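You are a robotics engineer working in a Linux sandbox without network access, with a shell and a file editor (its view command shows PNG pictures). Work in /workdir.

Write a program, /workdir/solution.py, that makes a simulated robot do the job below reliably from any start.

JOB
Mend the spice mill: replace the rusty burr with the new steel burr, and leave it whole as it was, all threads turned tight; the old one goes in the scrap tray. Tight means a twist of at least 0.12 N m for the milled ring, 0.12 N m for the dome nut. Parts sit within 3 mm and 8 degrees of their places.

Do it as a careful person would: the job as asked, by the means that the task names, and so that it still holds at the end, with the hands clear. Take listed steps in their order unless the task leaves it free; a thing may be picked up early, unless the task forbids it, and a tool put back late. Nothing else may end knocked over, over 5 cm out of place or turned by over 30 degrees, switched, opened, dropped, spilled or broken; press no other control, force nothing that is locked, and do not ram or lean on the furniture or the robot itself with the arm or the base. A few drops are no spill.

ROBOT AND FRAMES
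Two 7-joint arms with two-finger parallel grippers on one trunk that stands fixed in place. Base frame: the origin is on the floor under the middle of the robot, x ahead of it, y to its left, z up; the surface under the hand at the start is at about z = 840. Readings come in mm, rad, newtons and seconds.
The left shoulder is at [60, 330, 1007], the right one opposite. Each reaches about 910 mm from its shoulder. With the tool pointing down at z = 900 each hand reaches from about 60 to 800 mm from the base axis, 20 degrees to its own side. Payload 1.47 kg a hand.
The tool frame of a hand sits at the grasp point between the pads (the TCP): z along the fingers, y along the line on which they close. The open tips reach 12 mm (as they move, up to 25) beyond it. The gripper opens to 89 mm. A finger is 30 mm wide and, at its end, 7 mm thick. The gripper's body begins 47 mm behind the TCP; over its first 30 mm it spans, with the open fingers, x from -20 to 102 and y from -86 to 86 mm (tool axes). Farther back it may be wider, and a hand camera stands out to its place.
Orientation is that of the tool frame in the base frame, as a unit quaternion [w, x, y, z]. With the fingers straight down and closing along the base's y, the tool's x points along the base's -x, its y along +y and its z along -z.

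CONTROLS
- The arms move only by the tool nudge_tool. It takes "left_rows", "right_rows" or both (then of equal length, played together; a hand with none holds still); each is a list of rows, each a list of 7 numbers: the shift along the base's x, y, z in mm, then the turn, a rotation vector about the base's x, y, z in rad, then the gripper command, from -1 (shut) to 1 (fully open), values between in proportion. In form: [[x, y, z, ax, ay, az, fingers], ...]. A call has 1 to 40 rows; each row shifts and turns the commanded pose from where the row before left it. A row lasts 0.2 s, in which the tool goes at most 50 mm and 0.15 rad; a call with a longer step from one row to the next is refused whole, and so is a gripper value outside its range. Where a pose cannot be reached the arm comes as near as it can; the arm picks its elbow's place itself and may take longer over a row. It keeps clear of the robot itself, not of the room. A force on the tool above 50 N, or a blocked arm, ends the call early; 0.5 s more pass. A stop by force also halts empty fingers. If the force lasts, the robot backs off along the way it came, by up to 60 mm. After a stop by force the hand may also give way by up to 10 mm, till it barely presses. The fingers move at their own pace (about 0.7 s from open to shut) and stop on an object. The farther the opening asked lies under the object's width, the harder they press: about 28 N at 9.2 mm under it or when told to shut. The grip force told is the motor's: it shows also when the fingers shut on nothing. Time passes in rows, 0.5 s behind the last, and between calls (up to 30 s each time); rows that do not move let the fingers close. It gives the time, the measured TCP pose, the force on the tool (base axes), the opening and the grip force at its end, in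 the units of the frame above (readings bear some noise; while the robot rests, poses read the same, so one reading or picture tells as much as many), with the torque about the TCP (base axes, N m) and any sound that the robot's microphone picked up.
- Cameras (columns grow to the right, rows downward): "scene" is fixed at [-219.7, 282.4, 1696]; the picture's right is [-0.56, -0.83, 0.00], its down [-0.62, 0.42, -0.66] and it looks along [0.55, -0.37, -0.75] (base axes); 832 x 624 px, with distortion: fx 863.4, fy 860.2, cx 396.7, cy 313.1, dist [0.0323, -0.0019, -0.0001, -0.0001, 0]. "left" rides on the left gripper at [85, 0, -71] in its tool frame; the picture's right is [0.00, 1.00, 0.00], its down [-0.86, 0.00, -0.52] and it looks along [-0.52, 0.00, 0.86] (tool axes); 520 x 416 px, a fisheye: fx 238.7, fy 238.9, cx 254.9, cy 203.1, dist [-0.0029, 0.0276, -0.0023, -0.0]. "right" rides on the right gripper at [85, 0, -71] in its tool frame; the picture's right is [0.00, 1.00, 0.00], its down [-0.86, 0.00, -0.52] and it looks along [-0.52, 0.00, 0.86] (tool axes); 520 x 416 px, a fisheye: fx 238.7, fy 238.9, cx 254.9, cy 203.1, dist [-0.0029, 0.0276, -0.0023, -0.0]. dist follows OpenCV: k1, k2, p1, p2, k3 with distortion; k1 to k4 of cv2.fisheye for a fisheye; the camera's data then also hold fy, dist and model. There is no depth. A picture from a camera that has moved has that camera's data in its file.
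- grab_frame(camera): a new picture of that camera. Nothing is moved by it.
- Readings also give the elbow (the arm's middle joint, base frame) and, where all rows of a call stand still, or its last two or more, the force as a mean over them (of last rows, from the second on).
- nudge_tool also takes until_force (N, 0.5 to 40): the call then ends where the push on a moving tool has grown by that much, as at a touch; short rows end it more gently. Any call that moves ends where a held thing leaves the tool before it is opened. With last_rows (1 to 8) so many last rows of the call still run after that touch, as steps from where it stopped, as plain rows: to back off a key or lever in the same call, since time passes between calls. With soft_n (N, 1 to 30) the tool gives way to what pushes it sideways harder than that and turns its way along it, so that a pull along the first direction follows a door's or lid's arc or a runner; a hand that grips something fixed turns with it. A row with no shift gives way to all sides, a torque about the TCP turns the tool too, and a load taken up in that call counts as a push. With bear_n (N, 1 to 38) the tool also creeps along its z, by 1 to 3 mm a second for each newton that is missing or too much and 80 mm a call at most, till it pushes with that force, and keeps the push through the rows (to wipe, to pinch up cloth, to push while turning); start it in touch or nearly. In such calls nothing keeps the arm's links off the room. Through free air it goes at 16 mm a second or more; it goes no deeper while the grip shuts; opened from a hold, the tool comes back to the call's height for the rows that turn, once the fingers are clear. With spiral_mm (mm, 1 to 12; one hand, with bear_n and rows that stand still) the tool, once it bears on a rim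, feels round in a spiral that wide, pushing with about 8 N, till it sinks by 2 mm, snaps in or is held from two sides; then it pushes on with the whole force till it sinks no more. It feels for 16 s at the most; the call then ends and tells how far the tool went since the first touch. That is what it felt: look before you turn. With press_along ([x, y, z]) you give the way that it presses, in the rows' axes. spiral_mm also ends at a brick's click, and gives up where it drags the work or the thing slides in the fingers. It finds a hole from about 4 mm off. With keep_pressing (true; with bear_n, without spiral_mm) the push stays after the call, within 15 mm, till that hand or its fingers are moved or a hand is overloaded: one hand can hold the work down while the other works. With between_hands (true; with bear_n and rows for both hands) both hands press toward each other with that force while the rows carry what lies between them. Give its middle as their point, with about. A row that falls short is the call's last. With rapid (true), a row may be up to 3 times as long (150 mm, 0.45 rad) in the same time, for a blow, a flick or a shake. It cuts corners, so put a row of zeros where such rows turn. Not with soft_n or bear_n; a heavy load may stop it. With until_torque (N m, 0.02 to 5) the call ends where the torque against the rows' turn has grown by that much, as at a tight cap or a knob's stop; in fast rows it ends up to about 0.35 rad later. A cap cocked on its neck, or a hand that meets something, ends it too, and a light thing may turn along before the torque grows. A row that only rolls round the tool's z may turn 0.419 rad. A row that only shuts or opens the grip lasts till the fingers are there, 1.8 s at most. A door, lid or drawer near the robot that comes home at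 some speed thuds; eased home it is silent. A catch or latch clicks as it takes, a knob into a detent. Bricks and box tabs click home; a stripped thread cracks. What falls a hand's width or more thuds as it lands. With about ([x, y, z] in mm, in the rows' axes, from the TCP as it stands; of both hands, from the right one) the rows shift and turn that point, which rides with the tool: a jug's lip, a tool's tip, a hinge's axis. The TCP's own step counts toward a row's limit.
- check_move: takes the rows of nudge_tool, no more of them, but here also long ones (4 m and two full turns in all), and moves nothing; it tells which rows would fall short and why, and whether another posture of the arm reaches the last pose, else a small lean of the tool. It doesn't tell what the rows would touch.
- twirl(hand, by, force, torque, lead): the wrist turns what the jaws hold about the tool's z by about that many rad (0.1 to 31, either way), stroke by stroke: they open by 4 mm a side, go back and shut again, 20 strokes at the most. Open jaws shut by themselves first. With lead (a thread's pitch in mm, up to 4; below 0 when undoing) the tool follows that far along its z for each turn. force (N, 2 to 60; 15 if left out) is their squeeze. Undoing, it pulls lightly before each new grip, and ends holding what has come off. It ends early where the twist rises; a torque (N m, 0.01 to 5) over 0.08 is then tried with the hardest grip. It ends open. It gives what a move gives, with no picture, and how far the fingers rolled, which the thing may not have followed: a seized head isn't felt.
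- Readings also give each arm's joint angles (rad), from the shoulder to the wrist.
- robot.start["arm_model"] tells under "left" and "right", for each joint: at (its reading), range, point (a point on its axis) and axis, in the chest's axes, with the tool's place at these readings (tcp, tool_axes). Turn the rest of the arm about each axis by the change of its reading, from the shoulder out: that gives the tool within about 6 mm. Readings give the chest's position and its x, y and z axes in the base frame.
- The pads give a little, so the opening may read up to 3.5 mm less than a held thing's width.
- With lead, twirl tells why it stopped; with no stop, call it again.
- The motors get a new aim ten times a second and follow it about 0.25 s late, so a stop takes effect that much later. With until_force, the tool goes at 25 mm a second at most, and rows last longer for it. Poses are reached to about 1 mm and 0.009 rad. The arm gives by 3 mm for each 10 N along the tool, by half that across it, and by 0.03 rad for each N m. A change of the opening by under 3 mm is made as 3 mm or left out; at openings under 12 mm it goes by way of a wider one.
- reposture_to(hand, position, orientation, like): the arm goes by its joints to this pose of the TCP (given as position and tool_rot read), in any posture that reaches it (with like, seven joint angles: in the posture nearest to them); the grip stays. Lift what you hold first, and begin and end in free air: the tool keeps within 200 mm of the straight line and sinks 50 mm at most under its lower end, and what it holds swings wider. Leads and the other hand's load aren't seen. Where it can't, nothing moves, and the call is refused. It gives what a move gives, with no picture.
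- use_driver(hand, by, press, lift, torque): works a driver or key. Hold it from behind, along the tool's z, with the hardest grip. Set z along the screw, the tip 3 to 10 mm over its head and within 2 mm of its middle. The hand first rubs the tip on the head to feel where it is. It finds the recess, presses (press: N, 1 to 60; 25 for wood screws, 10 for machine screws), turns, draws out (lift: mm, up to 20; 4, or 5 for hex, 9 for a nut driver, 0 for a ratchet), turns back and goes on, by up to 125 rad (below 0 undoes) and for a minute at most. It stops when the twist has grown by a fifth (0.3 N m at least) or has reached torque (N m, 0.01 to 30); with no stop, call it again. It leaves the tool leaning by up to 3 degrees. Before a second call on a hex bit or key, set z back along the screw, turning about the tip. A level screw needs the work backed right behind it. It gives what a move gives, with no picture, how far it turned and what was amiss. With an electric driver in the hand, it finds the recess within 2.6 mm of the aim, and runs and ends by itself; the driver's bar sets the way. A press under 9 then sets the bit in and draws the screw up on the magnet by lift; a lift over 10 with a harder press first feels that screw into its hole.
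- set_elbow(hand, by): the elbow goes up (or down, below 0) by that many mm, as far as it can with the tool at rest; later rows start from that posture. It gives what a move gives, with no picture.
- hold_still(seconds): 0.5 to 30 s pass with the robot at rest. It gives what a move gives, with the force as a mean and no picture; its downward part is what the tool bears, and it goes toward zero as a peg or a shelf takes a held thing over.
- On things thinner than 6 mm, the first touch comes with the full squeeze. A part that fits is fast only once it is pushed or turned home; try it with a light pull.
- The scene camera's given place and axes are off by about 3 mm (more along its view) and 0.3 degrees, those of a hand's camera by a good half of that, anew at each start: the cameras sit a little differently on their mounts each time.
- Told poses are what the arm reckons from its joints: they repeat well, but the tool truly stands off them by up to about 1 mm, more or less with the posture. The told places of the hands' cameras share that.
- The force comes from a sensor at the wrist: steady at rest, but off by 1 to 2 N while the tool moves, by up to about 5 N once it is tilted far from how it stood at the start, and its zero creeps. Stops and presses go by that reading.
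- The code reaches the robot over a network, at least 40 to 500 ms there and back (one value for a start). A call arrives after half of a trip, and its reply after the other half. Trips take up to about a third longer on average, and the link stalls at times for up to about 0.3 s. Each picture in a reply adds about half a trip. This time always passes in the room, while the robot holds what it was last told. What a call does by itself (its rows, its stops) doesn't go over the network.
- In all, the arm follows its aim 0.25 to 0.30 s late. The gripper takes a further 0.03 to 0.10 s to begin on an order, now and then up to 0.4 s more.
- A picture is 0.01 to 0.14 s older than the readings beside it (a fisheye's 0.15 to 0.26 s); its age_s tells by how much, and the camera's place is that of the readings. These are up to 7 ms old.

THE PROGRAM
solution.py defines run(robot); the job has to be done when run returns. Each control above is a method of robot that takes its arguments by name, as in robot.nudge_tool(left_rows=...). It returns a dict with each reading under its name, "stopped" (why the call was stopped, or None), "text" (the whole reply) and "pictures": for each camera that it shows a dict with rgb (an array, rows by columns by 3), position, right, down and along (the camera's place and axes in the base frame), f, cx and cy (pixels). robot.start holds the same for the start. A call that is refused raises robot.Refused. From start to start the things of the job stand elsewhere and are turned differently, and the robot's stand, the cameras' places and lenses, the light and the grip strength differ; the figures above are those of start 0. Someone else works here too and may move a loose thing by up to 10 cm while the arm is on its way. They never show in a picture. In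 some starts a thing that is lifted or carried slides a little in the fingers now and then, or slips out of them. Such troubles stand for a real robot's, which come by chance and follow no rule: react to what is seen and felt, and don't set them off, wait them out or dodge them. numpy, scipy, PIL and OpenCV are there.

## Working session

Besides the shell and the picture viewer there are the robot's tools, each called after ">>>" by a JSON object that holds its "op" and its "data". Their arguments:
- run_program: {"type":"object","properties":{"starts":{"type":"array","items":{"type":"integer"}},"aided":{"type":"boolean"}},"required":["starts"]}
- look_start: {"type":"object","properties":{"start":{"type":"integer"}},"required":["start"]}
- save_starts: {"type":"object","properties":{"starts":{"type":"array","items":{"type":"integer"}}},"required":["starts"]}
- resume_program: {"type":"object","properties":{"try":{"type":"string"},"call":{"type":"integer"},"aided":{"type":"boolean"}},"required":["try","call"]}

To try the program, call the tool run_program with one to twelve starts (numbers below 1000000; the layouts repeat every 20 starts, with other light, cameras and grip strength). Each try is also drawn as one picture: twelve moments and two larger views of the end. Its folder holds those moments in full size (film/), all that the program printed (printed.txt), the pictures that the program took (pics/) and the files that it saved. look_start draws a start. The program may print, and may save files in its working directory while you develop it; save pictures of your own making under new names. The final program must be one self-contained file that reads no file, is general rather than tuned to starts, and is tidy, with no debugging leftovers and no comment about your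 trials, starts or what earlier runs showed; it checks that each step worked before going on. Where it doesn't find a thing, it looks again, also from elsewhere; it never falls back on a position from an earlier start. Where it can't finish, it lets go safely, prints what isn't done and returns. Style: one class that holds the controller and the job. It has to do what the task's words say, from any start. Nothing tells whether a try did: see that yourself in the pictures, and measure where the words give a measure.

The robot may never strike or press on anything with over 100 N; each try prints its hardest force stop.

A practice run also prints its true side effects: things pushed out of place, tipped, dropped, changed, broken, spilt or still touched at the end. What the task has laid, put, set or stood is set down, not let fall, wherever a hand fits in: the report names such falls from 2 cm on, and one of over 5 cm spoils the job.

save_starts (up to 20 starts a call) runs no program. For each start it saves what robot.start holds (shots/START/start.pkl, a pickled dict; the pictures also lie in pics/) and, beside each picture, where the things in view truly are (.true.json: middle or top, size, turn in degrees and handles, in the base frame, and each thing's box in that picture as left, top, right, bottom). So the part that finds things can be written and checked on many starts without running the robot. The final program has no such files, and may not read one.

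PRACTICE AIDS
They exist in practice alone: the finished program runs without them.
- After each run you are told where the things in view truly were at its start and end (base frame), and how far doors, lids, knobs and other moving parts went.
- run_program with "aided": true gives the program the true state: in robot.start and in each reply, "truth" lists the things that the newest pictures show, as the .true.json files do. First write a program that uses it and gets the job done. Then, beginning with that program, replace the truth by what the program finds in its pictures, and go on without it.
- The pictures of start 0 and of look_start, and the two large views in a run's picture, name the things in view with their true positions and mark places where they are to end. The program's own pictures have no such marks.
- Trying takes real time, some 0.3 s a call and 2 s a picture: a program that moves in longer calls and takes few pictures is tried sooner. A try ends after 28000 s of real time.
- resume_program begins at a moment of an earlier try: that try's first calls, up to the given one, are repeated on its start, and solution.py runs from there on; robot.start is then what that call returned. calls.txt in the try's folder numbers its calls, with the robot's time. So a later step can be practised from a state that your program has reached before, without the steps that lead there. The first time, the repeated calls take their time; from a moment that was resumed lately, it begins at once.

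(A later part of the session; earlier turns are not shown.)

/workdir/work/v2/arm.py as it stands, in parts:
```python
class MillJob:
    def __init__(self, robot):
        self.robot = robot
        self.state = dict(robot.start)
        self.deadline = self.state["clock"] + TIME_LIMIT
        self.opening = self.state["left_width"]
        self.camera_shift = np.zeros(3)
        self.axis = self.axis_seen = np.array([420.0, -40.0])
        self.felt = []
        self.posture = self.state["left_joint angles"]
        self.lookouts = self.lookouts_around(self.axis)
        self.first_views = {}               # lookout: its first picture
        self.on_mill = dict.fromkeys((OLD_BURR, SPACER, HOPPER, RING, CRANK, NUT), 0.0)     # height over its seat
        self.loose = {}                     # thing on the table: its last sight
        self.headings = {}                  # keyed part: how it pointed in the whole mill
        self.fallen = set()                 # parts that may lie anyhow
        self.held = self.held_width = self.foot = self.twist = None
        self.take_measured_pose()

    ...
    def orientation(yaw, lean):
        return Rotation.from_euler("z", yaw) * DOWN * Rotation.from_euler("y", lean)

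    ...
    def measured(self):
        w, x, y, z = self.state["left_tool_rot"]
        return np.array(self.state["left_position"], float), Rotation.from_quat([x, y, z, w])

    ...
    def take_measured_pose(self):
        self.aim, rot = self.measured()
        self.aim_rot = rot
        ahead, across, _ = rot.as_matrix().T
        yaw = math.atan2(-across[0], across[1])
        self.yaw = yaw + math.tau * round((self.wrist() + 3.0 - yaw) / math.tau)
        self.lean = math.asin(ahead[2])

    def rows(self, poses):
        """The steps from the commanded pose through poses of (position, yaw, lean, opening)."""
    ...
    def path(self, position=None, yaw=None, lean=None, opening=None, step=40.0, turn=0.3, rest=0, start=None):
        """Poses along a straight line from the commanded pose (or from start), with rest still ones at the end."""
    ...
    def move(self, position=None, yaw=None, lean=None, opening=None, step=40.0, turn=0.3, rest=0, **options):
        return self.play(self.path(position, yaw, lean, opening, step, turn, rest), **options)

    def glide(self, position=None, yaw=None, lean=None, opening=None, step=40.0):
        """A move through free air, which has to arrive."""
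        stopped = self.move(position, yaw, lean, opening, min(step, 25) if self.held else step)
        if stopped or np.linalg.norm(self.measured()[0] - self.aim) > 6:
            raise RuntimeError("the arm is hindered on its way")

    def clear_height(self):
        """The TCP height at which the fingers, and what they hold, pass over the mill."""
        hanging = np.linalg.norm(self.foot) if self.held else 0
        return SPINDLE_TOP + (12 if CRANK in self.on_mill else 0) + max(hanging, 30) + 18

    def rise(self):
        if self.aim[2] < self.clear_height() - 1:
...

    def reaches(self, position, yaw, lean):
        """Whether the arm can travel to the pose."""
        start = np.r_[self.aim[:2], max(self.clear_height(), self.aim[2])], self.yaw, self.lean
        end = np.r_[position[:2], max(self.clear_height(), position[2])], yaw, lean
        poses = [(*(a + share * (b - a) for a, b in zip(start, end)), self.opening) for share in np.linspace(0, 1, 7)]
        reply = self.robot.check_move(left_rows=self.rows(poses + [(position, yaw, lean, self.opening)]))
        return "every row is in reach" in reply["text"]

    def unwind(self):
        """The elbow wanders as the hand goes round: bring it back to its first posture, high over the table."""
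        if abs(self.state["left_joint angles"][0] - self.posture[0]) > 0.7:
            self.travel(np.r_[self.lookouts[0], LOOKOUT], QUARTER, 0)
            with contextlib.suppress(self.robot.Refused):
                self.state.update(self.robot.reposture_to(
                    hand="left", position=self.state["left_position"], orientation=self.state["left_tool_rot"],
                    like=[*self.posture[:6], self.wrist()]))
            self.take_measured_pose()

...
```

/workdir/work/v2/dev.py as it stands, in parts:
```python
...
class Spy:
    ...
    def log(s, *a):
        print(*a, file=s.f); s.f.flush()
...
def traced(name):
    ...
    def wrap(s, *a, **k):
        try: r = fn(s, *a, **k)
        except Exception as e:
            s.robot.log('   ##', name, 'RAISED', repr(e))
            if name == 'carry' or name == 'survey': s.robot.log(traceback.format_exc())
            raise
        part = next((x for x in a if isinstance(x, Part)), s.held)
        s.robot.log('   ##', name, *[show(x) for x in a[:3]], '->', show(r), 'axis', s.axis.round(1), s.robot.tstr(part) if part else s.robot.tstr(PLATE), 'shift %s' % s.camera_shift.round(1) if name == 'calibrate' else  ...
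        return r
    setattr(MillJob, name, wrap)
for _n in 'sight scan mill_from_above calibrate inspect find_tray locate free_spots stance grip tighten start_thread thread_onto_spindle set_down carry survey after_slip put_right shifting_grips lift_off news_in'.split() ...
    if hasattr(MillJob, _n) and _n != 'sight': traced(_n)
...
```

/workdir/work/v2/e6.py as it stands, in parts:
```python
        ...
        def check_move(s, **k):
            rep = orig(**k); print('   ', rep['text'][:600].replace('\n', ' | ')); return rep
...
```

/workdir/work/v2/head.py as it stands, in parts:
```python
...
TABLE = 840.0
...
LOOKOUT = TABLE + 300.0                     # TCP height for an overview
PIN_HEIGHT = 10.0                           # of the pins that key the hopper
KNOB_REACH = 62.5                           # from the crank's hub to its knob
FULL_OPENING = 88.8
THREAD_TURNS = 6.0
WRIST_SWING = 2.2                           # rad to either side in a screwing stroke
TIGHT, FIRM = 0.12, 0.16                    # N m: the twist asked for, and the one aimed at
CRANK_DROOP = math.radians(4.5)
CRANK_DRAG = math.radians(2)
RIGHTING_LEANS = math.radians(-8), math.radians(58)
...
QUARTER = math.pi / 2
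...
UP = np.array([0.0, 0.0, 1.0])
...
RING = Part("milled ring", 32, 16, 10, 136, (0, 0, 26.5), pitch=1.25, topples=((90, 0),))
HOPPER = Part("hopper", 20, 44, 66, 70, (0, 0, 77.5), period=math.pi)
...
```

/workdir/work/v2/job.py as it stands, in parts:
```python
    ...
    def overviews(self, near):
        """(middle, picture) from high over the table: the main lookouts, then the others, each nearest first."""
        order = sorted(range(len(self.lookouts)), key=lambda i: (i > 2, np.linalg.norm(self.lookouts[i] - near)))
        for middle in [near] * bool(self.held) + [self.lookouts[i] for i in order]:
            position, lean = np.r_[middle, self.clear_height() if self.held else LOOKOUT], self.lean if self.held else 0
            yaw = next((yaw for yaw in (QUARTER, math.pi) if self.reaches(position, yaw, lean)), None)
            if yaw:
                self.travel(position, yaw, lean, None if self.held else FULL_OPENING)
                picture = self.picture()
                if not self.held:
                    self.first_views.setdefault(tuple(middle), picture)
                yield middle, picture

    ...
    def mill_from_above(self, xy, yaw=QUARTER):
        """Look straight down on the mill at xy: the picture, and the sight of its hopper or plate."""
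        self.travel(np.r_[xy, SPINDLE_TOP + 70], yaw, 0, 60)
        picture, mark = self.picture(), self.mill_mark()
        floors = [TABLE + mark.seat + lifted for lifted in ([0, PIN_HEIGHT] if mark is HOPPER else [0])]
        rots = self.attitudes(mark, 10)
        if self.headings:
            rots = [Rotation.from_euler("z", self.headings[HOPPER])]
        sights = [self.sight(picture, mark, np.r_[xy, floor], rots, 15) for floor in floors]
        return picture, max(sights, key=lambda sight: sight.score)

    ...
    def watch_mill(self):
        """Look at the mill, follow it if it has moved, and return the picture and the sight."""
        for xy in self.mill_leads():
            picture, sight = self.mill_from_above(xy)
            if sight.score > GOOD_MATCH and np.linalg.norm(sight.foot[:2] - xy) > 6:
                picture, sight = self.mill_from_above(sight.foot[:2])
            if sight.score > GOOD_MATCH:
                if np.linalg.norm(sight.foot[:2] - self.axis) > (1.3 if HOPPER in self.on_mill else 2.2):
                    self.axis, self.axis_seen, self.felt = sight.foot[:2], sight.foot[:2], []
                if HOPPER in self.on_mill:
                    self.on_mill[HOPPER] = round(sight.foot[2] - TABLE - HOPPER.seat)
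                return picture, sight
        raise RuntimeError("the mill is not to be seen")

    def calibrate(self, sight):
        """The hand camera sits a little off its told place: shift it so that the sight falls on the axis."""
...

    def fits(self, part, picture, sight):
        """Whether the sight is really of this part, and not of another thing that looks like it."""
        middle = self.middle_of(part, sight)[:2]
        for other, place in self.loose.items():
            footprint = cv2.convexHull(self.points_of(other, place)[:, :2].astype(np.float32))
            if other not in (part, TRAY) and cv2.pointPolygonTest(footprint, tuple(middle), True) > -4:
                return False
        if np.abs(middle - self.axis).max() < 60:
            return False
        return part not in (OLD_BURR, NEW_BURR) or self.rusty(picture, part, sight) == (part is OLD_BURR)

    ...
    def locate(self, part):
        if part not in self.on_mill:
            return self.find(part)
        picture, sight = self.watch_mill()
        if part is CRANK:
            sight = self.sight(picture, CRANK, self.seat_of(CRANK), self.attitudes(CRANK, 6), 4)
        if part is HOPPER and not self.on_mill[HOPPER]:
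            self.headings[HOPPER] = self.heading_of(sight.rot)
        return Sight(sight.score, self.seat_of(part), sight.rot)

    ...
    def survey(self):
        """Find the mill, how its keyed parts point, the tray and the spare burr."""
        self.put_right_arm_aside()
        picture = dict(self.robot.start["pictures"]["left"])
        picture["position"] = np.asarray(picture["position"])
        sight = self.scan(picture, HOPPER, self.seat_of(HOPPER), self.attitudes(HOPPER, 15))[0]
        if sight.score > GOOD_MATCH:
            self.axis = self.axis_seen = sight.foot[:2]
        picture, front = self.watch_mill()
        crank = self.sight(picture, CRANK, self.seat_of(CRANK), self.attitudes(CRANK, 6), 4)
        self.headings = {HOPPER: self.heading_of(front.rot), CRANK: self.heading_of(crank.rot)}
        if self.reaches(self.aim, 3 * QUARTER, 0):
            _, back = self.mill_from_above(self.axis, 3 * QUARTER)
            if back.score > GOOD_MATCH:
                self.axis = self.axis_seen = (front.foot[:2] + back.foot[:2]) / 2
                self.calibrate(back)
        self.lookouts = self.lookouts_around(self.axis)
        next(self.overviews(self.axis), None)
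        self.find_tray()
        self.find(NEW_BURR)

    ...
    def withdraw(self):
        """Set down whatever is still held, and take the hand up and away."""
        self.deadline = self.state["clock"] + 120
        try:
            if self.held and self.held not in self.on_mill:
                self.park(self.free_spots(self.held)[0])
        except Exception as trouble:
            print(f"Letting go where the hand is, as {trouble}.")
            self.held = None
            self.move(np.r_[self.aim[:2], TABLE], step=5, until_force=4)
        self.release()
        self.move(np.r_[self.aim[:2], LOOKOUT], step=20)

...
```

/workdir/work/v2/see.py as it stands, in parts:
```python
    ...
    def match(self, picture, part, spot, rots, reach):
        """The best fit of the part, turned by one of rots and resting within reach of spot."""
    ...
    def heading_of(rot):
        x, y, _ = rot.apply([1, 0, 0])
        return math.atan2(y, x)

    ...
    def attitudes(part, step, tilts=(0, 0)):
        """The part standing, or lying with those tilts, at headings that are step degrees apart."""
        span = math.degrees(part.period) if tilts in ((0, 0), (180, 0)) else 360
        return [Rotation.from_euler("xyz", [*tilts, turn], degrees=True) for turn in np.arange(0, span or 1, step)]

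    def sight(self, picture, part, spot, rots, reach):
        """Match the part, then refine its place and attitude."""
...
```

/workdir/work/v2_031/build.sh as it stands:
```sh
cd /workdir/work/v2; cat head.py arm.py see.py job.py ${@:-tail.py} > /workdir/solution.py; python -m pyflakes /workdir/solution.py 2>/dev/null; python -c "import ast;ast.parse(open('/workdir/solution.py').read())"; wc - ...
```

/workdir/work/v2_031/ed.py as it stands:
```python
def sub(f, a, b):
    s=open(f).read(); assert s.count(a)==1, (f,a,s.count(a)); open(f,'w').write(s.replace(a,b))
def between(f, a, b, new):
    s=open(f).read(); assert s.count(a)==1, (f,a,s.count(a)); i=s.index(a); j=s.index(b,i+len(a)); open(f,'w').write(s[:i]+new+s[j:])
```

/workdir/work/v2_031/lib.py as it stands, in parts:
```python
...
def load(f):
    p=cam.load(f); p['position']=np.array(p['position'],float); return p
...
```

```bash
cd /workdir/runs; ls 036_start50; echo; cat 036_start50/printed.txt | tail -20; echo; cat 037_start50/log.txt 2>/dev/null | tail -30; echo; cat 036_start53/printed.txt | tail; echo; cat 036_start54/printed.txt | tail; echo; cat 036_start59/printed.txt | tail
```

```text
calls.txt
film
film.png
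pics
printed.txt
solution.py

Stopped, as the arm is hindered on its way. Not done: find the mill, the tray and the steel burr; take off the dome nut; set the camera by the spindle; take off the crank; take off the milled ring; take off the hopper; take off the brass spacer; put the rusty burr in the scrap tray; fit the steel burr; fit the brass spacer; fit the hopper; fit the milled ring; fit the crank; fit the dome nut.


Stopped, as the hopper does not get to its place. Not done: fit the hopper; fit the milled ring; fit the crank; fit the dome nut.

Stopped, as the arm is hindered on its way. Not done: fit the steel burr; fit the brass spacer; fit the hopper; fit the milled ring; fit the crank; fit the dome nut.

The milled ring withstands a twist of 0.24 N m.
The dome nut withstands a twist of 0.21 N m.
The mill is whole again with the steel burr; the rusty burr is in the scrap tray.
```

```bash
cd /workdir/runs; tail -30 036_start50/calls.txt | cut -c1-250; echo; cat 037_start50/printed.txt | cut -c1-400 | tail -30
```

```text
1 3.0 s nudge_tool
2 11.3 s nudge_tool
3 12.4 s nudge_tool
4 12.7 s grab_frame
5 16.9 s check_move
6 19.9 s nudge_tool
7 21.1 s nudge_tool
8 21.3 s grab_frame
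9 22.3 s check_move
10 28.3 s nudge_tool
11 29.6 s nudge_tool
12 29.9 s grab_frame
13 30.3 s check_move
14 30.6 s check_move
15 30.9 s check_move
16 32.2 s nudge_tool
17 32.5 s grab_frame
18 32.9 s check_move
19 33.2 s check_move
20 33.4 s check_move
21 34.6 s nudge_tool
22 35.8 s nudge_tool
23 36.7 s nudge_tool

[1.019, 0.789, -0.208, 0.374, 0.161, 1.979, -0.63] [400.6, -169.8, 1138.1] [197.2, 127.8, 1177.1] 1.5736331645648376
{'at': [1.19747, -0.42778, -0.46722, 1.82317, -0.18972, 1.70257, -2.39983], 'range': [[-3.05433, 3.05433], [-2.02458, 2.05949], [-3.05433, 3.05433], [-0.05236, 3.15905], [-3.05433, 3.05433], [-1.65806, 3.10669], [-3.05433, 3.05433]], 'point': [[60.0, 330.0, 0.0], [60.0, 330.0, 0.0], [15.7, 443.2, 266.6], [53.2, 412.1, 286.0], [306.0, 200.3, 406.6], [306.0, 200.3, 406.6], [362.1, 148.9, 309.6]], 'a
(400, 50) 1.5707963267948966
    every row is in reach
(400, 50) 3.141592653589793
    every row is in reach
(400, 270) 1.5707963267948966
    every row is in reach
(510, 50) 1.5707963267948966
    every row is in reach
(310, 50) 1.5707963267948966
    every row is in reach
clock: 33.9 | left_position: [433.5, -109.5, 1141.2] | left_tool_rot: [-0.002, -0.707, 0.707, 0.003] | left_force: [-0.2, 0.0, -0.2] | left_torque: [0.0, -0.03, -0.01] | left_width: 88.9 | left_grasp_force: 0.1 | left_joint angles: [0.846, 1.0, -0.185, -0.073, 0.199, 2.222, -0.703] | left_elbow: [249.0, 131.0, 1122.1] | left hand out of reach, approached as far as the arm can: row 3 (row 3: joint 
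clock: 34.9 | left_position: [430.4, -110.8, 1141.8] | left_tool_rot: [0.001, -0.707, 0.707, 0.008] | left_force: [-0.3, 0.0, 0.1] | left_torque: [-0.01, -0.04, 0.01] | left_width: 88.9 | left_grasp_force: 0.0 | left_joint angles: [0.857, 0.986, -0.19, -0.051, 0.195, 2.22, -0.702] | left_elbow: [246.0, 129.9, 1125.9] | left hand out of reach, approached as far as the arm can: row 1 (row 1: joint 4
```

```bash
cd /workdir/runs; tail -40 036_start54/calls.txt | cut -c1-150 | paste - - - -; echo; cat 038_start54/printed.txt | cut -c1-600 | tail -20; echo; cat 039_start54/printed.txt | cut -c1-500 | tail -30; diff 039_start54/solution.py ../work/solution_036.py | head -60
```

```text
223 472.9 s nudge_tool	224 475.0 s nudge_tool	225 476.4 s nudge_tool	226 476.7 s grab_frame
227 477.3 s check_move	228 479.5 s nudge_tool	229 480.8 s nudge_tool	230 481.1 s grab_frame
231 481.8 s check_move	232 483.2 s nudge_tool	233 484.7 s nudge_tool	234 486.1 s nudge_tool
235 486.5 s grab_frame	236 487.1 s check_move	237 488.9 s nudge_tool	238 490.9 s nudge_tool
239 492.6 s nudge_tool	240 494.0 s nudge_tool	241 494.4 s grab_frame	242 495.0 s check_move
243 497.0 s nudge_tool	244 498.7 s nudge_tool	245 500.6 s nudge_tool	246 501.8 s nudge_tool
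247 504.1 s nudge_tool	248 505.6 s nudge_tool	249 507.1 s nudge_tool	250 509.4 s nudge_tool
251 512.5 s nudge_tool	252 513.7 s nudge_tool	253 515.5 s nudge_tool	254 516.6 s nudge_tool
255 517.7 s nudge_tool	256 525.5 s nudge_tool	257 545.5 s nudge_tool	258 546.6 s nudge_tool
259 548.5 s nudge_tool	260 550.9 s nudge_tool	261 552.4 s nudge_tool	262 554.3 s nudge_tool


START clock: 548.5 | left_position: [372.9, -170.0, 955.2] | left_tool_rot: [0.189, 0.685, -0.677, 0.191] | left_force: [-0.2, 0.0, 0.1] | left_mean force: [-0.11, 0.09, 0.05] | left_torque: [0.02, -0.04, 0.01] | left_width: 29.0 | left_grasp_force: 0.1 | left_joint angles: [0.801, 0.159, 0.155, 2.051, 0.559, 0.545, -1.037] | left_elbow: [122.0, 254.0, 1287.9] | left joints allow a turn about the tool's z of: [2.094, -4.189]
yaw 1.5824554362801282 0.5441631775607539
UP clock: 550.9 | left_position: [367.3, -169.2, 1049.6] | left_tool_rot: [0.189, 0.684, -0.68, 0.183] | left_force: [-0.4, 0.2, -0.2] | left_torque: [-0.03, -0.05, 0.02] | left_width: 29.0 | left_grasp_force: 0.2 | left_joint angles: [0.787, 0.061, 0.143, 1.899, 0.436, 0.798, -0.885] | left_elbow: [103.9, 274.9, 1296.0] | left joints allow a turn about the tool's z of: [2.094, -3.84]
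UP clock: 552.0 | left_position: [367.2, -169.3, 1049.1] | left_tool_rot: [0.19, 0.684, -0.68, 0.182] | left_force: [-0.2, 0.0, -0.2] | left_mean force: [-0.27, 0.13, -0.28] | left_torque: [-0.01, -0.03, 0.0] | left_width: 29.0 | left_grasp_force: 0.1 | left_joint angles: [0.787, 0.061, 0.143, 1.899, 0.438, 0.798, -0.885] | left_elbow: [103.9, 274.9, 1296.0] | left joints allow a turn about the tool's z of: [2.094, -3.84]


START clock: 517.7 | position: [372.5, -170.6, 1067.2] | tool_rot: [-0.184, -0.682, 0.684, -0.183] | force: [-0.5, 0.3, -1.3] | torque: [-0.04, -0.08, 0.03] | width: 17.8 | joint angles: [0.84, 0.065, 0.082, 1.841, 0.414, 0.848, -0.867]
CALL [-0.9 -0.8  0. ] clock: 518.9 | position: [371.5, -172.0, 1068.1] | tool_rot: [-0.184, -0.682, 0.684, -0.183] | force: [-0.4, 0.1, -1.3] | torque: [-0.01, -0.06, 0.02] | width: 17.8 | joint angles: [0.841, 0.066, 0.084, 1.838, 0.41, 0.848, -0.862] [([370.0, -179.0, 1035.0], 0), ([372.0, -177.0, 923.0], 0)]
CALL [  0.   0. -98.] clock: 523.8 | position: [372.2, -171.0, 1022.0] | tool_rot: [-0.183, -0.683, 0.684, -0.183] | force: [0.9, 0.2, -1.3] | torque: [-0.03, -0.08, 0.01] | width: 17.8 | joint angles: [0.838, 0.094, 0.096, 1.934, 0.45, 0.733, -0.92] | stopped in row 20 (left hand): the force on the tool changed by as much as was asked; the commanded pose now lies on the row's line, as far along as the tool got [([371.0, -178.0, 989.0], 3), ([372.0, -177.0, 923.0], 0)]
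CALL [0. 0. 0.] clock: 531.2 | position: [373.8, -170.2, 956.8] | tool_rot: [-0.191, -0.682, 0.684, -0.178] | force: [-0.3, 0.2, 0.2] | mean force: [0.41, 0.72, 0.26] | torque: [-0.01, -0.07, 0.03] | width: 17.8 | joint angles: [0.819, 0.171, 0.126, 2.019, 0.548, 0.597, -1.038] | the left tool went since the first touch: [1.1, 0.5, -56.7] | stopped in row 4 (left hand): it sank and bears again, or is held from two sides; the commanded pose is now the measured one [([372.0, -178.0, 924.0], 0), ([
CALL [ 0.   0.  -3.9] clock: 532.7 | position: [373.4, -170.0, 956.8] | tool_rot: [-0.186, -0.679, 0.685, -0.186] | force: [-0.1, 0.2, 0.4] | torque: [-0.06, -0.05, 0.03] | width: 17.8 | joint angles: [0.822, 0.164, 0.127, 2.033, 0.543, 0.571, -1.038] | stopped in row 2 (left hand): the force on the tool changed by as much as was asked; the commanded pose now lies on the row's line, as far along as the tool got [([372.0, -178.0, 925.0], 0), ([372.0, -177.0, 923.0], 0)]
CALL [0. 0. 0.] clock: 534.0 | position: [373.3, -170.0, 956.7] | tool_rot: [-0.186, -0.68, 0.685, -0.185] | force: [-0.4, 0.2, 0.4] | torque: [0.01, -0.07, 0.03] | width: 30.1 | joint angles: [0.822, 0.164, 0.127, 2.033, 0.541, 0.571, -1.038] [([372.0, -178.0, 924.0], 0), ([372.0, -177.0, 923.0], 0)]
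aim [ 373.4 -170.   956.8]
CALL [ 0.   0.  98.2] clock: 536.4 | position: [374.3, -169.9, 1054.5] | tool_rot: [-0.186, -0.68, 0.685, -0.185] | force: [-0.5, 0.0, -0.2] | torque: [-0.01, -0.07, 0.03] | width: 30.1 | joint angles: [0.806, 0.072, 0.115, 1.873, 0.428, 0.812, -0.895] [([372.0, -178.0, 924.0], 0), ([372.0, -177.0, 923.0], 0)]
aim [ 373.4 -170.  1055. ]
1007a1008
> 
1009,1020c1010
<     r = robot.start
<     def short(t): return ' | '.join(l.replace('left_', '') for l in t.split('\n') if not l.startswith(('right', 'chest', 'left joints allow', 'left_elbow', 'left_grasp')))[:620]
<     print('\nSTART', short(r['text']))
<     class W:
<         start = r; Refused = robot.Refused
<         def nudge_tool(s, **k):
<             rep = robot.nudge_tool(**k); T = {t['name']: t for t in rep.get('truth', [])}
<             print('CALL', np.sum(k['left_rows'], 0)[:3].round(1), short(rep['text']), [(T[n]['centre'], T[n]['tilt']) for n in ('new steel burr', 'spice mill base') if n in T]); return rep
<     job = MillJob(W()); job.on_mill = {}; job.axis = np.array([371.3, -177.8]); job.opening = 0
<     job.held = NEW_BURR; job.held_width = 18; job.foot = np.array(NEW_BURR.hold)
<     job.thread_onto_spindle(); job.release(); print('aim', job.aim)
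<     job.move(np.r_[job.aim[:2], 1055], step=15); print('aim', job.aim)
---
>     MillJob(robot).run()
```

```bash
cd /workdir; python - <<'E'
import glob,json,pickle,numpy as np
for s in range(20):
    f=glob.glob(f'shots/{s}/**/*scene*.true.json',recursive=True)
    if not f: print(s,'none'); continue
    t=json.load(open(f[0])); t=t if isinstance(t,list) else t.get('things',t)
    d={x['name']:x for x in t}
    p=pickle.load(open(f'shots/{s}/start.pkl','rb'))
    m=d['spice mill base']['centre']
    print(s,[round(v) for v in m[:2]],round(d['spice mill base']['yaw']),'perp',round(np.hypot(m[0]-60,m[1]-330)),'burr',[round(v) for v in d['new steel burr']['centre'][:2]] if 'new steel burr' in d else None,'tray',[round(v) for v in d['scrap tray']['centre'][:2]] if 'scrap tray' in d else None,p['chest position'],p['arm_model']['left']['point'][0])
E
```

```text
0 [370, -30] -90 perp 475 burr [228, 27] tray [279, 125] [0.1, -0.2, 1007.0] [60.0, 330.0, 0.0]
1 [370, -180] -90 perp 597 burr [313, -75] tray [326, 55] [-0.1, 0.0, 1007.1] [60.0, 330.0, 0.0]
2 [370, -80] -90 perp 514 burr [226, -33] tray [278, 96] [0.0, -0.0, 1007.0] [60.0, 330.0, 0.0]
3 [420, 20] -90 perp 475 burr [338, 125] tray [470, 190] [-0.1, 0.0, 1007.0] [60.0, 330.0, 0.0]
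4 [370, -80] -90 perp 514 burr [252, 54] tray [391, 91] [0.0, -0.0, 1007.0] [60.0, 330.0, 0.0]
5 [370, -80] -90 perp 514 burr [303, 122] tray [420, 90] [-0.1, 0.1, 1007.1] [60.0, 330.0, 0.0]
6 [370, -30] -90 perp 475 burr [240, 48] tray [346, 125] [-0.2, -0.0, 1007.0] [60.0, 330.0, 0.0]
7 [370, -30] -90 perp 475 burr [252, 162] tray [368, 115] [-0.1, 0.1, 1007.0] [60.0, 330.0, 0.0]
8 [470, 20] -90 perp 514 burr [521, 126] tray [442, 227] [0.1, -0.2, 1006.8] [60.0, 330.0, 0.0]
9 [420, -130] -90 perp 584 burr [306, 70] tray [470, 40] [-0.1, -0.1, 1007.0] [60.0, 330.0, 0.0]
10 [420, -80] -90 perp 546 burr [331, 52] tray [470, 90] [-0.1, 0.1, 1007.1] [60.0, 330.0, 0.0]
11 [370, -80] -90 perp 514 burr [310, 32] tray [420, 90] [-0.2, -0.1, 1006.8] [60.0, 330.0, 0.0]
12 [370, -80] -90 perp 514 burr [265, -54] tray [420, 90] [-0.0, -0.0, 1007.0] [60.0, 330.0, 0.0]
13 [370, -30] -90 perp 475 burr [291, 219] tray [420, 140] [-0.0, -0.1, 1007.0] [60.0, 330.0, 0.0]
14 [370, -180] -90 perp 597 burr [282, 71] tray [420, -10] [0.0, 0.0, 1007.0] [60.0, 330.0, 0.0]
15 [370, -130] -90 perp 555 burr [315, 139] tray [420, 40] [0.0, 0.0, 1006.9] [60.0, 330.0, 0.0]
16 [370, -80] -90 perp 514 burr [389, -198] tray [420, 90] [0.0, 0.1, 1007.0] [60.0, 330.0, 0.0]
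17 [370, -80] -90 perp 514 burr [323, -187] tray [390, 63] [0.2, -0.1, 1006.9] [60.0, 330.0, 0.0]
18 [470, 20] -90 perp 514 burr [347, 45] tray [446, 238] [0.1, -0.1, 1007.2] [60.0, 330.0, 0.0]
19 [370, -180] -90 perp 597 burr [316, -61] tray [420, -10] [-0.1, -0.1, 1007.1] [60.0, 330.0, 0.0]
```

```bash
cd /workdir/runs; python - <<'E'
import glob,json,re
for f in sorted(glob.glob('0*_start*/pics_truth.json'))[-32:]:
    P=json.load(open(f)); 
    if len(P)<30: continue
    out=[]
    for p in P:
        T=p['T']
        if 'watch_mill' in p['tag'] and 'mill hopper' in T:
            b=T['spice mill base']; h=T['mill hopper']; c=T['mill crank']
            on=lambda t: abs(t[0][0]-b[0][0])<45 and abs(t[0][1]-b[0][1])<45
            out.append('%d/%s/%s'%(b[1], '%+d'%(h[1]-b[1]) if on(h) else '.', '%+d'%(c[1]-b[1]) if on(c) else '.'))
    print(f[:11],*out)
E
```

```text
020_start12 -90/+0/+0 -90/+0/+0 -90/+0/+1 -90/+0/. -90/+0/. -90/./. -90/./. -90/./. -90/./. -90/+1/. -90/+0/. -90/+0/+0 -90/+0/-3
020_start17 -90/+0/+0 -90/+0/+0 -90/+0/+1 -90/+0/. -90/+0/. -90/./. -90/./. -90/./. -90/./. -90/+1/. -90/+1/. -90/+1/+1 -90/+1/-1
020_start18 -90/+0/+0 -90/+0/+0 -90/+0/+1 -90/+0/. -90/+0/. -90/./. -90/./. -90/./. -90/./. -90/+0/. -90/+0/. -90/+0/+0 -90/+0/-2
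020_start22 -90/+0/+0 -90/+0/+0 -90/+0/+0 -90/+0/. -90/+0/. -90/./. -90/./. -90/./. -90/./. -90/+0/. -90/+0/. -90/+0/+2 -90/+0/-1
020_start23 -90/+0/+0 -90/+0/+0 -90/+0/+1 -90/+0/. -90/+0/. -90/./. -90/./. -90/./. -90/./. -90/+0/. -90/+0/. -90/+0/+1 -90/+0/-1
020_start24 -90/+0/+0 -90/+0/+0 -90/+0/+1 -90/+0/. -90/+0/. -90/./. -90/./. -90/./. -90/./. -90/+0/. -90/+0/. -90/+0/+0 -90/+0/-3
020_start25 -90/+0/+0 -90/+0/+0 -90/+0/+0 -90/+0/. -90/+0/. -90/./. -90/./. -90/./. -90/./. -90/+0/. -90/+0/. -90/+0/+0 -90/+0/+0
023_start25
025_start25
026_start26 -90/+0/+0 -90/+0/+0 -90/+0/+1 -90/+0/. -90/+0/. -90/./. -90/./. -90/./. -90/./. -90/+0/. -90/+0/. -90/+0/+2 -90/+0/+2
026_start27 -90/+0/+0 -90/+0/+0 -90/+0/+1 -90/+0/+1 -90/+0/. -90/+0/. -90/./. -90/./. -90/./. -90/./. -90/+0/. -90/+0/.
026_start28 -90/+0/+0 -90/+0/+0 -90/+0/+0 -90/+0/+0 -90/+0/+1 -90/+0/. -90/+0/. -90/./. -90/./. -90/./. -90/./. -90/+0/. -90/+0/. -90/+0/+0 -90/+0/-3
026_start29 -90/+0/+0 -90/+0/+0 -90/+0/+1 -90/+0/. -90/+0/. -90/./. -90/./. -90/./. -90/./. -90/+0/. -90/+0/. -90/+0/+1 -90/+0/+0
026_start30 -90/+0/+0 -90/+0/+0 -90/+0/+0 -90/+0/+0 -90/+0/. -90/+0/. -90/./. -90/./. -90/./. -90/./. -90/+0/. -90/+0/. -90/+0/+1
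026_start31 -90/+0/+0 -90/+0/+0 -90/+0/+1 -90/+0/+1 -90/+0/. -90/+0/. -90/./. -90/./. -90/./. -90/./. -90/+0/. -90/+0/. -90/+0/+0 -90/+0/-3
026_start33 -90/+0/+0 -90/+0/+0 -90/+0/+1 -90/+0/. -90/+0/. -90/./. -90/./. -90/./. -90/./. -90/-1/. -90/-1/. -90/-1/+0 -90/-1/-2
026_start36 -90/+0/+0 -90/+0/+0 -90/+0/+1 -90/+0/. -90/+0/. -90/./. -90/./. -90/./. -90/./. -90/./. -90/+1/. -90/+1/. -90/+1/+2 -90/+1/+0
027_start25
028_start25
029_start25
030_start25
031_start27 -90/+0/+0 -90/+0/+0 -90/+0/+1 -90/+0/. -90/+0/. -90/./. -90/./. -90/./. -90/./. -90/+0/. -90/+0/. -90/+0/+0 -90/+0/-2
031_start30 -90/+0/+0 -90/+0/+0 -90/+0/+0 -90/+0/+1 -90/+0/. -90/+0/. -90/./. -90/./. -90/./. -90/./. -90/./. -90/+0/. -90/+0/. -90/+0/+0 -90/+0/-3
031_start32 -90/+0/+0 -90/+0/+0 -90/+0/+0 -90/+0/. -90/+0/. -90/./. -90/./. -90/./. -90/./. -90/+0/. -90/+0/. -90/+0/+2 -90/+0/+1
031_start34 -90/+0/+0 -90/+0/+0 -90/+0/+0 -90/+0/+0 -90/+0/. -90/+0/. -90/./. -90/./. -90/./. -90/./. -90/+0/. -90/+0/. -90/+0/-1 -90/+0/-4
031_start35 -90/+0/+0 -90/+0/+0 -90/+0/+1 -90/+0/. -90/+0/. -90/./. -90/./. -90/./. -90/./. -90/+0/. -90/+0/. -90/+0/+0 -90/+0/-3
031_start37 -90/+0/+0 -90/+0/+0 -90/+0/+0 -90/+0/+1 -90/+0/. -90/+0/. -90/./. -90/./. -90/./. -90/./. -90/+0/. -88/+0/. -88/+0/-3 -89/+1/-6
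031_start39 -90/+0/+0 -90/+0/+0 -90/+0/+1 -90/+0/. -90/+0/. -90/./. -90/./. -90/./. -90/./. -90/+0/. -90/+0/. -90/+0/+0 -90/+0/-3
```

```bash
cd /workdir/work/v2; cat > e.py <<'E'
from ed import *
sub('head.py','CRANK_DRAG = math.radians(2)','CRANK_DRAG = math.radians(3.5)')
sub('head.py','FULL_OPENING = 88.8\n','FULL_OPENING = 88.8\nFULL_STRETCH = 635.0                        # from shoulder to wrist, with the elbow still bent\n')
sub('arm.py','''        self.posture = self.state["left_joint angles"]
''','''        self.posture = self.state["left_joint angles"]
        self.shoulder = np.add(self.state["chest position"], self.state["arm_model"]["left"]["point"][0])
''')
between('arm.py','''    def glide(self''','''    def clear_height''','''    def glide(self, position=None, yaw=None, lean=None, opening=None, step=40.0):
        """A move through free air, which has to arrive."""
        goal = self.path(position, yaw, lean, opening)[-1]
        for _ in range(3):
            if self.move(*goal, min(step, 25) if self.held else step):
                break
            if np.linalg.norm(self.measured()[0] - goal[0]) < 4:
                return
            self.take_measured_pose()
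        raise RuntimeError("the arm is hindered on its way")

''')
between('arm.py','''    def reaches(self''','''    def unwind''','''    def stretch(self, position, yaw, lean):
        """How far the arm has to reach from its shoulder to its wrist for the pose."""
        x, y, z = self.orientation(yaw, lean).inv().apply(position - self.shoulder)
        return math.hypot(math.hypot(x, y) - 76, z - 247)

    def reaches(self, position, yaw, lean):
        """Whether the arm can travel to the pose without straightening, from where it might not bend back."""
        start = np.r_[self.aim[:2], max(self.clear_height(), self.aim[2])], self.yaw, self.lean
        end = np.r_[position[:2], max(self.clear_height(), position[2])], yaw, lean
        if self.stretch(*end) > FULL_STRETCH:
            return False
        poses = [(*(a + share * (b - a) for a, b in zip(start, end)), self.opening) for share in np.linspace(0, 1, 7)]
        reply = self.robot.check_move(left_rows=self.rows(poses + [(position, yaw, lean, self.opening)]))
        return "every row is in reach" in reply["text"]

''')
sub('job.py','''            yaw = next((yaw for yaw in (QUARTER, math.pi) if self.reaches(position, yaw, lean)), None)
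''','''            while self.stretch(position, QUARTER, lean) > FULL_STRETCH - 15:
                position[:2] += 0.02 * (self.shoulder - position)[:2]
            yaw = next((yaw for yaw in (QUARTER, math.pi) if self.reaches(position, yaw, lean)), None)
''')
sub('job.py','''        floors = [TABLE + mark.seat + lifted for lifted in ([0, PIN_HEIGHT] if mark is HOPPER else [0])]
        rots = self.attitudes(mark, 10)
        if self.headings:
            rots = [Rotation.from_euler("z", self.headings[HOPPER])]
        sights = [self.sight(picture, mark, np.r_[xy, floor], rots, 15) for floor in floors]
''','''        lifts = [0, PIN_HEIGHT] if mark is HOPPER and RING not in self.on_mill else [0]
        rots = [Rotation.from_euler("z", self.headings[HOPPER])] if self.headings else self.attitudes(mark, 10)
        sights = [self.sight(picture, mark, np.r_[xy, TABLE + mark.seat + lift], rots, 15) for lift in lifts]
''')
sub('job.py','''                    self.on_mill[HOPPER] = round(sight.foot[2] - TABLE - HOPPER.seat)
''','''                    self.on_mill[HOPPER] = round(sight.foot[2] - TABLE - HOPPER.seat)
                if self.on_mill.get(HOPPER) == 0:
                    self.headings = {part: heading + self.heading_of(sight.rot) - self.headings[HOPPER]
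                                     for part, heading in self.headings.items()}
''')
sub('job.py','''        if part is HOPPER and not self.on_mill[HOPPER]:
            self.headings[HOPPER] = self.heading_of(sight.rot)
''','')
sub('job.py','''    def fits(self, part''','''    def calibrate_height(self, picture, sight):
        """Shift the hand camera up or down, so that the seated hopper shows in its true size."""
        lifts = np.arange(-12, 19, 3)
        scores = np.array([self.match(picture, HOPPER, sight.foot + lift * UP, [sight.rot], 15).score for lift in lifts])
        lift = np.average(lifts, weights=np.maximum(scores - scores.max() + 0.08, 0))
        self.camera_shift -= self.measured()[1].inv().apply(lift * UP)

    def fits(self, part''')
sub('job.py','''        picture, front = self.watch_mill()
''','''        self.calibrate_height(*self.watch_mill())
        picture, front = self.watch_mill()
''')
sub('job.py','''        self.move(np.r_[self.aim[:2], LOOKOUT], step=20)''','''        self.move(np.r_[self.aim[:2], max(self.aim[2], self.clear_height() + 30)], step=20)''')
sub('dev.py',"if name == 'calibrate' else ''","if 'calibrate' in name else ''")
sub('dev.py',"'sight scan mill_from_above calibrate ","'sight scan mill_from_above calibrate calibrate_height ")
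E
python e.py; sh build.sh; awk 'length>120{print FILENAME": "FNR}' head.py arm.py see.py job.py; python - <<'E'
import pickle
p=pickle.load(open('/workdir/shots/3/start.pkl','rb')); print(list(p.keys()))
E
```

```text
1033 /workdir/solution.py
job.py: 74
['stopped', 'text', 'clock', 'left_position', 'left_tool_rot', 'left_force', 'left_torque', 'left_width', 'left_grasp_force', 'left_joint angles', 'left_elbow', 'right_position', 'right_tool_rot', 'right_force', 'right_torque', 'right_width', 'right_grasp_force', 'right_joint angles', 'right_elbow', 'chest position', 'chest axes', 'pictures', 'arm_model']
```

```bash
cd /workdir/work/v2; cat > e.py <<'E'
from ed import *
sub('job.py','''        scores = np.array([self.match(picture, HOPPER, sight.foot + lift * UP, [sight.rot], 15).score for lift in lifts])
        lift = np.average(lifts, weights=np.maximum(scores - scores.max() + 0.08, 0))
''','''        scores = [self.match(picture, HOPPER, sight.foot + lift * UP, [sight.rot], 15).score for lift in lifts]
        lift = np.average(lifts, weights=np.maximum(np.array(scores) - max(scores) + 0.08, 0))
''')
sub('job.py','''        self.move(np.r_[self.aim[:2], max(self.aim[2], self.clear_height() + 30)], step=20)''','''        self.move(np.r_[self.aim[:2], max(self.aim[2], self.clear_height())], step=20)
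        self.move(np.r_[self.lookouts[0], LOOKOUT])''')
sub('dev.py',"""for _n in 'sight scan""","""_tmp = MillJob.take_measured_pose
def _take(s):
    if sys._getframe(1).f_code.co_name == 'glide': s.robot.log('   ## RESYNC', (s.measured()[0] - s.aim).round(1)); print('resync', s.robot.n, end='; ')
    _tmp(s)
MillJob.take_measured_pose = _take
for _n in 'sight scan""")
E
python e.py; sh build.sh dev.py; awk 'length>120{print FILENAME": "FNR}' head.py arm.py see.py job.py
```

```text
1103 /workdir/solution.py
```

>>> {"op": "run_program", "data": {"starts": [50,53,54,59,41,56], "aided": true}}

```text
start 50: the program ran to its end; ended at 942 s after 480 calls; force stops 0; side effects: none; picture: runs/040_start50/film.png
truly, at the start (base frame, mm): new steel burr middle [331.0, 52.0, 854.0], turned 102.0 degrees; brass spacer middle [420.0, -80.0, 950.0], turned -90.0 degrees; mill hopper middle [420.0, -80.0, 943.0], turned -90.0 degrees; mill crank middle [420.0, -113.0, 1002.0], turned -90.0 degrees; milled ring middle [420.0, -80.0, 981.0], turned -90.0 degrees; dome nut middle [420.0, -80.0, 1007.0], turned -90.0 degrees; rusty burr middle [420.0, -80.0, 924.0], turned -90.0 degrees; scrap top [470.0, 90.0, 844.0], turned -90.0 degrees; spice mill base middle [420.0, -80.0, 923.0], turned -90.0 degrees; scrap tray middle [470.0, 90.0, 851.0], turned -90.0 degrees; spice mill leaflet middle [370.0, -375.0, 840.0], turned -90.0 degrees; walnut middle [652.0, 52.0, 857.0], turned -166.0 degrees; walnut middle [680.0, 103.0, 857.0], turned 86.0 degrees
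truly, at the end (base frame, mm): new steel burr middle [420.0, -81.0, 924.0], turned 103.0 degrees; brass spacer middle [420.0, -80.0, 950.0], turned -90.0 degrees; mill hopper middle [420.0, -80.0, 943.0], turned -90.0 degrees; mill crank middle [421.0, -112.0, 1002.0], turned -88.0 degrees; milled ring middle [420.0, -80.0, 981.0], turned -103.0 degrees; dome nut middle [420.0, -80.0, 1007.0], turned 126.0 degrees; rusty burr middle [471.0, 89.0, 858.0], turned -90.0 degrees; scrap top [470.0, 90.0, 844.0], turned -90.0 degrees; spice mill base middle [420.0, -80.0, 923.0], turned -90.0 degrees; scrap tray middle [470.0, 90.0, 851.0], turned -90.0 degrees; walnut middle [652.0, 52.0, 857.0], turned -166.0 degrees; nut bowl middle [680.0, 70.0, 859.0], turned 90.0 degrees; walnut middle [680.0, 103.0, 857.0], turned 86.0 degrees; walnut middle [695.0, 61.0, 859.0], turned -31.0 degrees; spice mill leaflet middle [370.0, -375.0, 840.0], turned -90.0 degrees
The milled ring withstands a twist of 0.25 N m.
The dome nut withstands a twist of 0.22 N m.
The mill is whole again with the steel burr; the rusty burr is in the scrap tray.
END 941.4 480 gf 25.7

start 53: the program ran to its end; ended at 976 s after 578 calls; force stops 0; side effects: none; picture: runs/040_start53/film.png
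truly, at the start (base frame, mm): new steel burr middle [291.0, 219.0, 854.0], turned -46.0 degrees; brass spacer middle [370.0, -30.0, 950.0], turned -90.0 degrees; mill hopper middle [370.0, -30.0, 943.0], turned -90.0 degrees; mill crank middle [370.0, -63.0, 1002.0], turned -90.0 degrees; milled ring middle [370.0, -30.0, 981.0], turned -90.0 degrees; dome nut middle [370.0, -30.0, 1007.0], turned -90.0 degrees; rusty burr middle [370.0, -30.0, 924.0], turned -90.0 degrees; scrap top [420.0, 140.0, 844.0], turned -90.0 degrees; spice mill base middle [370.0, -30.0, 923.0], turned -90.0 degrees; scrap tray middle [420.0, 140.0, 851.0], turned -90.0 degrees; spice mill leaflet middle [320.0, -325.0, 840.0], turned -90.0 degrees
truly, at the end (base frame, mm): new steel burr middle [370.0, -30.0, 924.0], turned -50.0 degrees; brass spacer middle [370.0, -30.0, 950.0], turned -99.0 degrees; mill hopper middle [370.0, -30.0, 943.0], turned -90.0 degrees; mill crank middle [372.0, -62.0, 1002.0], turned -87.0 degrees; milled ring middle [370.0, -30.0, 981.0], turned 173.0 degrees; dome nut middle [370.0, -30.0, 1007.0], turned -62.0 degrees; rusty burr middle [420.0, 139.0, 858.0], turned -90.0 degrees; scrap top [420.0, 140.0, 844.0], turned -90.0 degrees; spice mill base middle [370.0, -30.0, 923.0], turned -90.0 degrees; scrap tray middle [420.0, 140.0, 851.0], turned -90.0 degrees; walnut middle [602.0, 102.0, 857.0], turned -166.0 degrees; nut bowl middle [630.0, 120.0, 859.0], turned 90.0 degrees; walnut middle [630.0, 153.0, 857.0], turned 86.0 degrees; walnut middle [645.0, 111.0, 859.0], turned -31.0 degrees
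resync 75; Taking it again, as the milled ring slipped out of the fingers.
The milled ring withstands a twist of 0.24 N m.
Taking it again, as the dome nut slipped out of the fingers.
Taking it again, as the dome nut slipped out of the fingers.
The dome nut withstands a twist of 0.16 N m.
The mill is whole again with the steel burr; the rusty burr is in the scrap tray.
END 976.4 578 gf 28.9

start 54: the program ran to its end; ended at 990 s after 461 calls; force stops 0; side effects: none; picture: runs/040_start54/film.png
truly, at the start (base frame, mm): new steel burr middle [282.0, 71.0, 854.0], turned -115.0 degrees; brass spacer middle [370.0, -180.0, 950.0], turned -90.0 degrees; mill hopper middle [370.0, -180.0, 943.0], turned -90.0 degrees; mill crank middle [370.0, -212.0, 1002.0], turned -90.0 degrees; milled ring middle [370.0, -180.0, 981.0], turned -90.0 degrees; dome nut middle [370.0, -180.0, 1007.0], turned -90.0 degrees; rusty burr middle [370.0, -180.0, 924.0], turned -90.0 degrees; scrap top [420.0, -10.0, 844.0], turned -90.0 degrees; spice mill base middle [370.0, -180.0, 923.0], turned -90.0 degrees; scrap tray middle [420.0, -10.0, 851.0], turned -90.0 degrees
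truly, at the end (base frame, mm): new steel burr middle [370.0, -180.0, 924.0], turned -115.0 degrees; brass spacer middle [370.0, -180.0, 950.0], turned -90.0 degrees; mill hopper middle [370.0, -180.0, 943.0], turned -90.0 degrees; mill crank middle [372.0, -212.0, 1002.0], turned -88.0 degrees; milled ring middle [370.0, -180.0, 981.0], turned 73.0 degrees; dome nut middle [370.0, -180.0, 1007.0], turned 93.0 degrees; rusty burr middle [421.0, -12.0, 858.0], turned -90.0 degrees; scrap top [420.0, -10.0, 844.0], turned -90.0 degrees; spice mill base middle [370.0, -180.0, 923.0], turned -90.0 degrees; scrap tray middle [420.0, -10.0, 851.0], turned -90.0 degrees; walnut middle [602.0, -48.0, 857.0], turned -166.0 degrees; nut bowl middle [630.0, -30.0, 859.0], turned 90.0 degrees; spice mill leaflet middle [320.0, -475.0, 840.0], turned -90.0 degrees; walnut middle [630.0, 4.0, 857.0], turned 86.0 degrees; walnut middle [645.0, -38.0, 859.0], turned -31.0 degrees
spiral 259; spiral 285; spiral 309; The milled ring withstands a twist of 0.32 N m.
The dome nut withstands a twist of 0.19 N m.
The mill is whole again with the steel burr; the rusty burr is in the scrap tray.
END 989.4 461 gf 28.6

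start 59: the program ran to its end; ended at 951 s after 454 calls; force stops 0; side effects: none; picture: runs/040_start59/film.png
truly, at the start (base frame, mm): new steel burr middle [316.0, -61.0, 854.0], turned -125.0 degrees; brass spacer middle [370.0, -180.0, 950.0], turned -90.0 degrees; mill hopper middle [370.0, -180.0, 943.0], turned -90.0 degrees; mill crank middle [370.0, -212.0, 1002.0], turned -90.0 degrees; milled ring middle [370.0, -180.0, 981.0], turned -90.0 degrees; dome nut middle [370.0, -180.0, 1007.0], turned -90.0 degrees; rusty burr middle [370.0, -180.0, 924.0], turned -90.0 degrees; scrap top [420.0, -10.0, 844.0], turned -90.0 degrees; spice mill base middle [370.0, -180.0, 923.0], turned -90.0 degrees; scrap tray middle [420.0, -10.0, 851.0], turned -90.0 degrees; spice mill leaflet middle [313.0, -470.0, 840.0], turned -89.0 degrees; walnut middle [602.0, -48.0, 857.0], turned -166.0 degrees
truly, at the end (base frame, mm): new steel burr middle [370.0, -179.0, 924.0], turned -124.0 degrees; brass spacer middle [370.0, -179.0, 950.0], turned -89.0 degrees; mill hopper middle [370.0, -180.0, 943.0], turned -90.0 degrees; mill crank middle [371.0, -211.0, 1002.0], turned -89.0 degrees; milled ring middle [370.0, -179.0, 981.0], turned -59.0 degrees; dome nut middle [370.0, -179.0, 1007.0], turned 79.0 degrees; rusty burr middle [420.0, -10.0, 858.0], turned -90.0 degrees; scrap top [420.0, -10.0, 844.0], turned -90.0 degrees; spice mill base middle [370.0, -179.0, 923.0], turned -90.0 degrees; scrap tray middle [420.0, -10.0, 851.0], turned -90.0 degrees; walnut middle [602.0, -48.0, 857.0], turned -166.0 degrees; nut bowl middle [630.0, -30.0, 859.0], turned 90.0 degrees; walnut middle [630.0, 4.0, 857.0], turned 86.0 degrees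; spice mill leaflet middle [313.0, -470.0, 840.0], turned -89.0 degrees; walnut middle [645.0, -38.0, 859.0], turned -31.0 degrees
The milled ring withstands a twist of 0.31 N m.
The dome nut withstands a twist of 0.19 N m.
The mill is whole again with the steel burr; the rusty burr is in the scrap tray.
END 950.6 454 gf 28.1

start 41: the program ran to its end; ended at 970 s after 470 calls; force stops 0; side effects: none; picture: runs/040_start41/film.png
truly, at the start (base frame, mm): new steel burr middle [313.0, -75.0, 854.0], turned -176.0 degrees; brass spacer middle [370.0, -180.0, 950.0], turned -90.0 degrees; mill hopper middle [370.0, -180.0, 943.0], turned -90.0 degrees; mill crank middle [370.0, -212.0, 1002.0], turned -90.0 degrees; milled ring middle [370.0, -180.0, 981.0], turned -90.0 degrees; dome nut middle [370.0, -180.0, 1007.0], turned -90.0 degrees; rusty burr middle [370.0, -180.0, 924.0], turned -90.0 degrees; scrap top [326.0, 55.0, 844.0], turned 42.0 degrees; scrap tray middle [326.0, 55.0, 851.0], turned 42.0 degrees; spice mill base middle [370.0, -180.0, 923.0], turned -90.0 degrees; walnut middle [602.0, -48.0, 857.0], turned -166.0 degrees; walnut middle [630.0, 4.0, 857.0], turned 86.0 degrees; nut bowl middle [630.0, -30.0, 859.0], turned 90.0 degrees; walnut middle [645.0, -38.0, 859.0], turned -31.0 degrees; orange half middle [600.0, 235.0, 871.0], turned 90.0 degrees
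truly, at the end (base frame, mm): new steel burr middle [370.0, -180.0, 924.0], turned -171.0 degrees; brass spacer middle [369.0, -180.0, 950.0], turned -94.0 degrees; mill hopper middle [369.0, -180.0, 943.0], turned -90.0 degrees; mill crank middle [370.0, -212.0, 1002.0], turned -90.0 degrees; milled ring middle [370.0, -180.0, 981.0], turned 74.0 degrees; dome nut middle [370.0, -180.0, 1007.0], turned 77.0 degrees; rusty burr middle [326.0, 54.0, 858.0], turned -90.0 degrees; scrap top [326.0, 55.0, 844.0], turned 42.0 degrees; spice mill base middle [370.0, -180.0, 923.0], turned -90.0 degrees; scrap tray middle [326.0, 55.0, 851.0], turned 42.0 degrees; walnut middle [602.0, -48.0, 857.0], turned -166.0 degrees; nut bowl middle [630.0, -30.0, 859.0], turned 90.0 degrees; walnut middle [630.0, 4.0, 857.0], turned 86.0 degrees; spice mill leaflet middle [320.0, -470.0, 840.0], turned -89.0 degrees; walnut middle [645.0, -38.0, 859.0], turned -31.0 degrees
resync 80; spiral 254; The milled ring withstands a twist of 0.02 N m.
The milled ring withstands a twist of 0.21 N m.
spiral 400; The dome nut withstands a twist of 0.15 N m.
The mill is whole again with the steel burr; the rusty burr is in the scrap tray.
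END 969.6 470 gf 28.7

start 56: the program ran to its end; ended at 1021 s after 481 calls; force stops 0; side effects: none; picture: runs/040_start56/film.png
truly, at the start (base frame, mm): new steel burr middle [389.0, -198.0, 855.0], turned -144.0 degrees; brass spacer middle [370.0, -80.0, 950.0], turned -90.0 degrees; mill hopper middle [370.0, -80.0, 943.0], turned -90.0 degrees; mill crank middle [370.0, -112.0, 1002.0], turned -90.0 degrees; milled ring middle [370.0, -80.0, 981.0], turned -90.0 degrees; dome nut middle [370.0, -80.0, 1007.0], turned -90.0 degrees; rusty burr middle [370.0, -80.0, 924.0], turned -90.0 degrees; scrap top [420.0, 90.0, 844.0], turned -90.0 degrees; spice mill base middle [370.0, -80.0, 923.0], turned -90.0 degrees; scrap tray middle [420.0, 90.0, 851.0], turned -90.0 degrees; spice mill leaflet middle [320.0, -375.0, 840.0], turned -90.0 degrees; walnut middle [602.0, 52.0, 857.0], turned -166.0 degrees; walnut middle [630.0, 104.0, 857.0], turned 86.0 degrees; nut bowl middle [630.0, 70.0, 859.0], turned 90.0 degrees; walnut middle [645.0, 62.0, 859.0], turned -31.0 degrees
truly, at the end (base frame, mm): new steel burr middle [370.0, -80.0, 924.0], turned 125.0 degrees; brass spacer middle [370.0, -80.0, 950.0], turned -90.0 degrees; mill hopper middle [370.0, -80.0, 943.0], turned -90.0 degrees; mill crank middle [372.0, -112.0, 1002.0], turned -87.0 degrees; milled ring middle [370.0, -80.0, 981.0], turned 149.0 degrees; dome nut middle [370.0, -80.0, 1007.0], turned 144.0 degrees; rusty burr middle [419.0, 89.0, 858.0], turned -90.0 degrees; scrap top [420.0, 90.0, 844.0], turned -90.0 degrees; spice mill base middle [370.0, -80.0, 923.0], turned -90.0 degrees; scrap tray middle [420.0, 90.0, 851.0], turned -90.0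 degrees; walnut middle [602.0, 52.0, 857.0], turned -166.0 degrees; nut bowl middle [630.0, 70.0, 859.0], turned 90.0 degrees; walnut middle [630.0, 104.0, 857.0], turned 86.0 degrees; walnut middle [645.0, 62.0, 859.0], turned -31.0 degrees; spice mill leaflet middle [320.0, -375.0, 840.0], turned -90.0 degrees
The milled ring withstands a twist of 0.25 N m.
The dome nut withstands a twist of 0.12 N m.
The dome nut withstands a twist of 0.17 N m.
The mill is whole again with the steel burr; the rusty burr is in the scrap tray.
END 1020.5 481 gf 25.8
```

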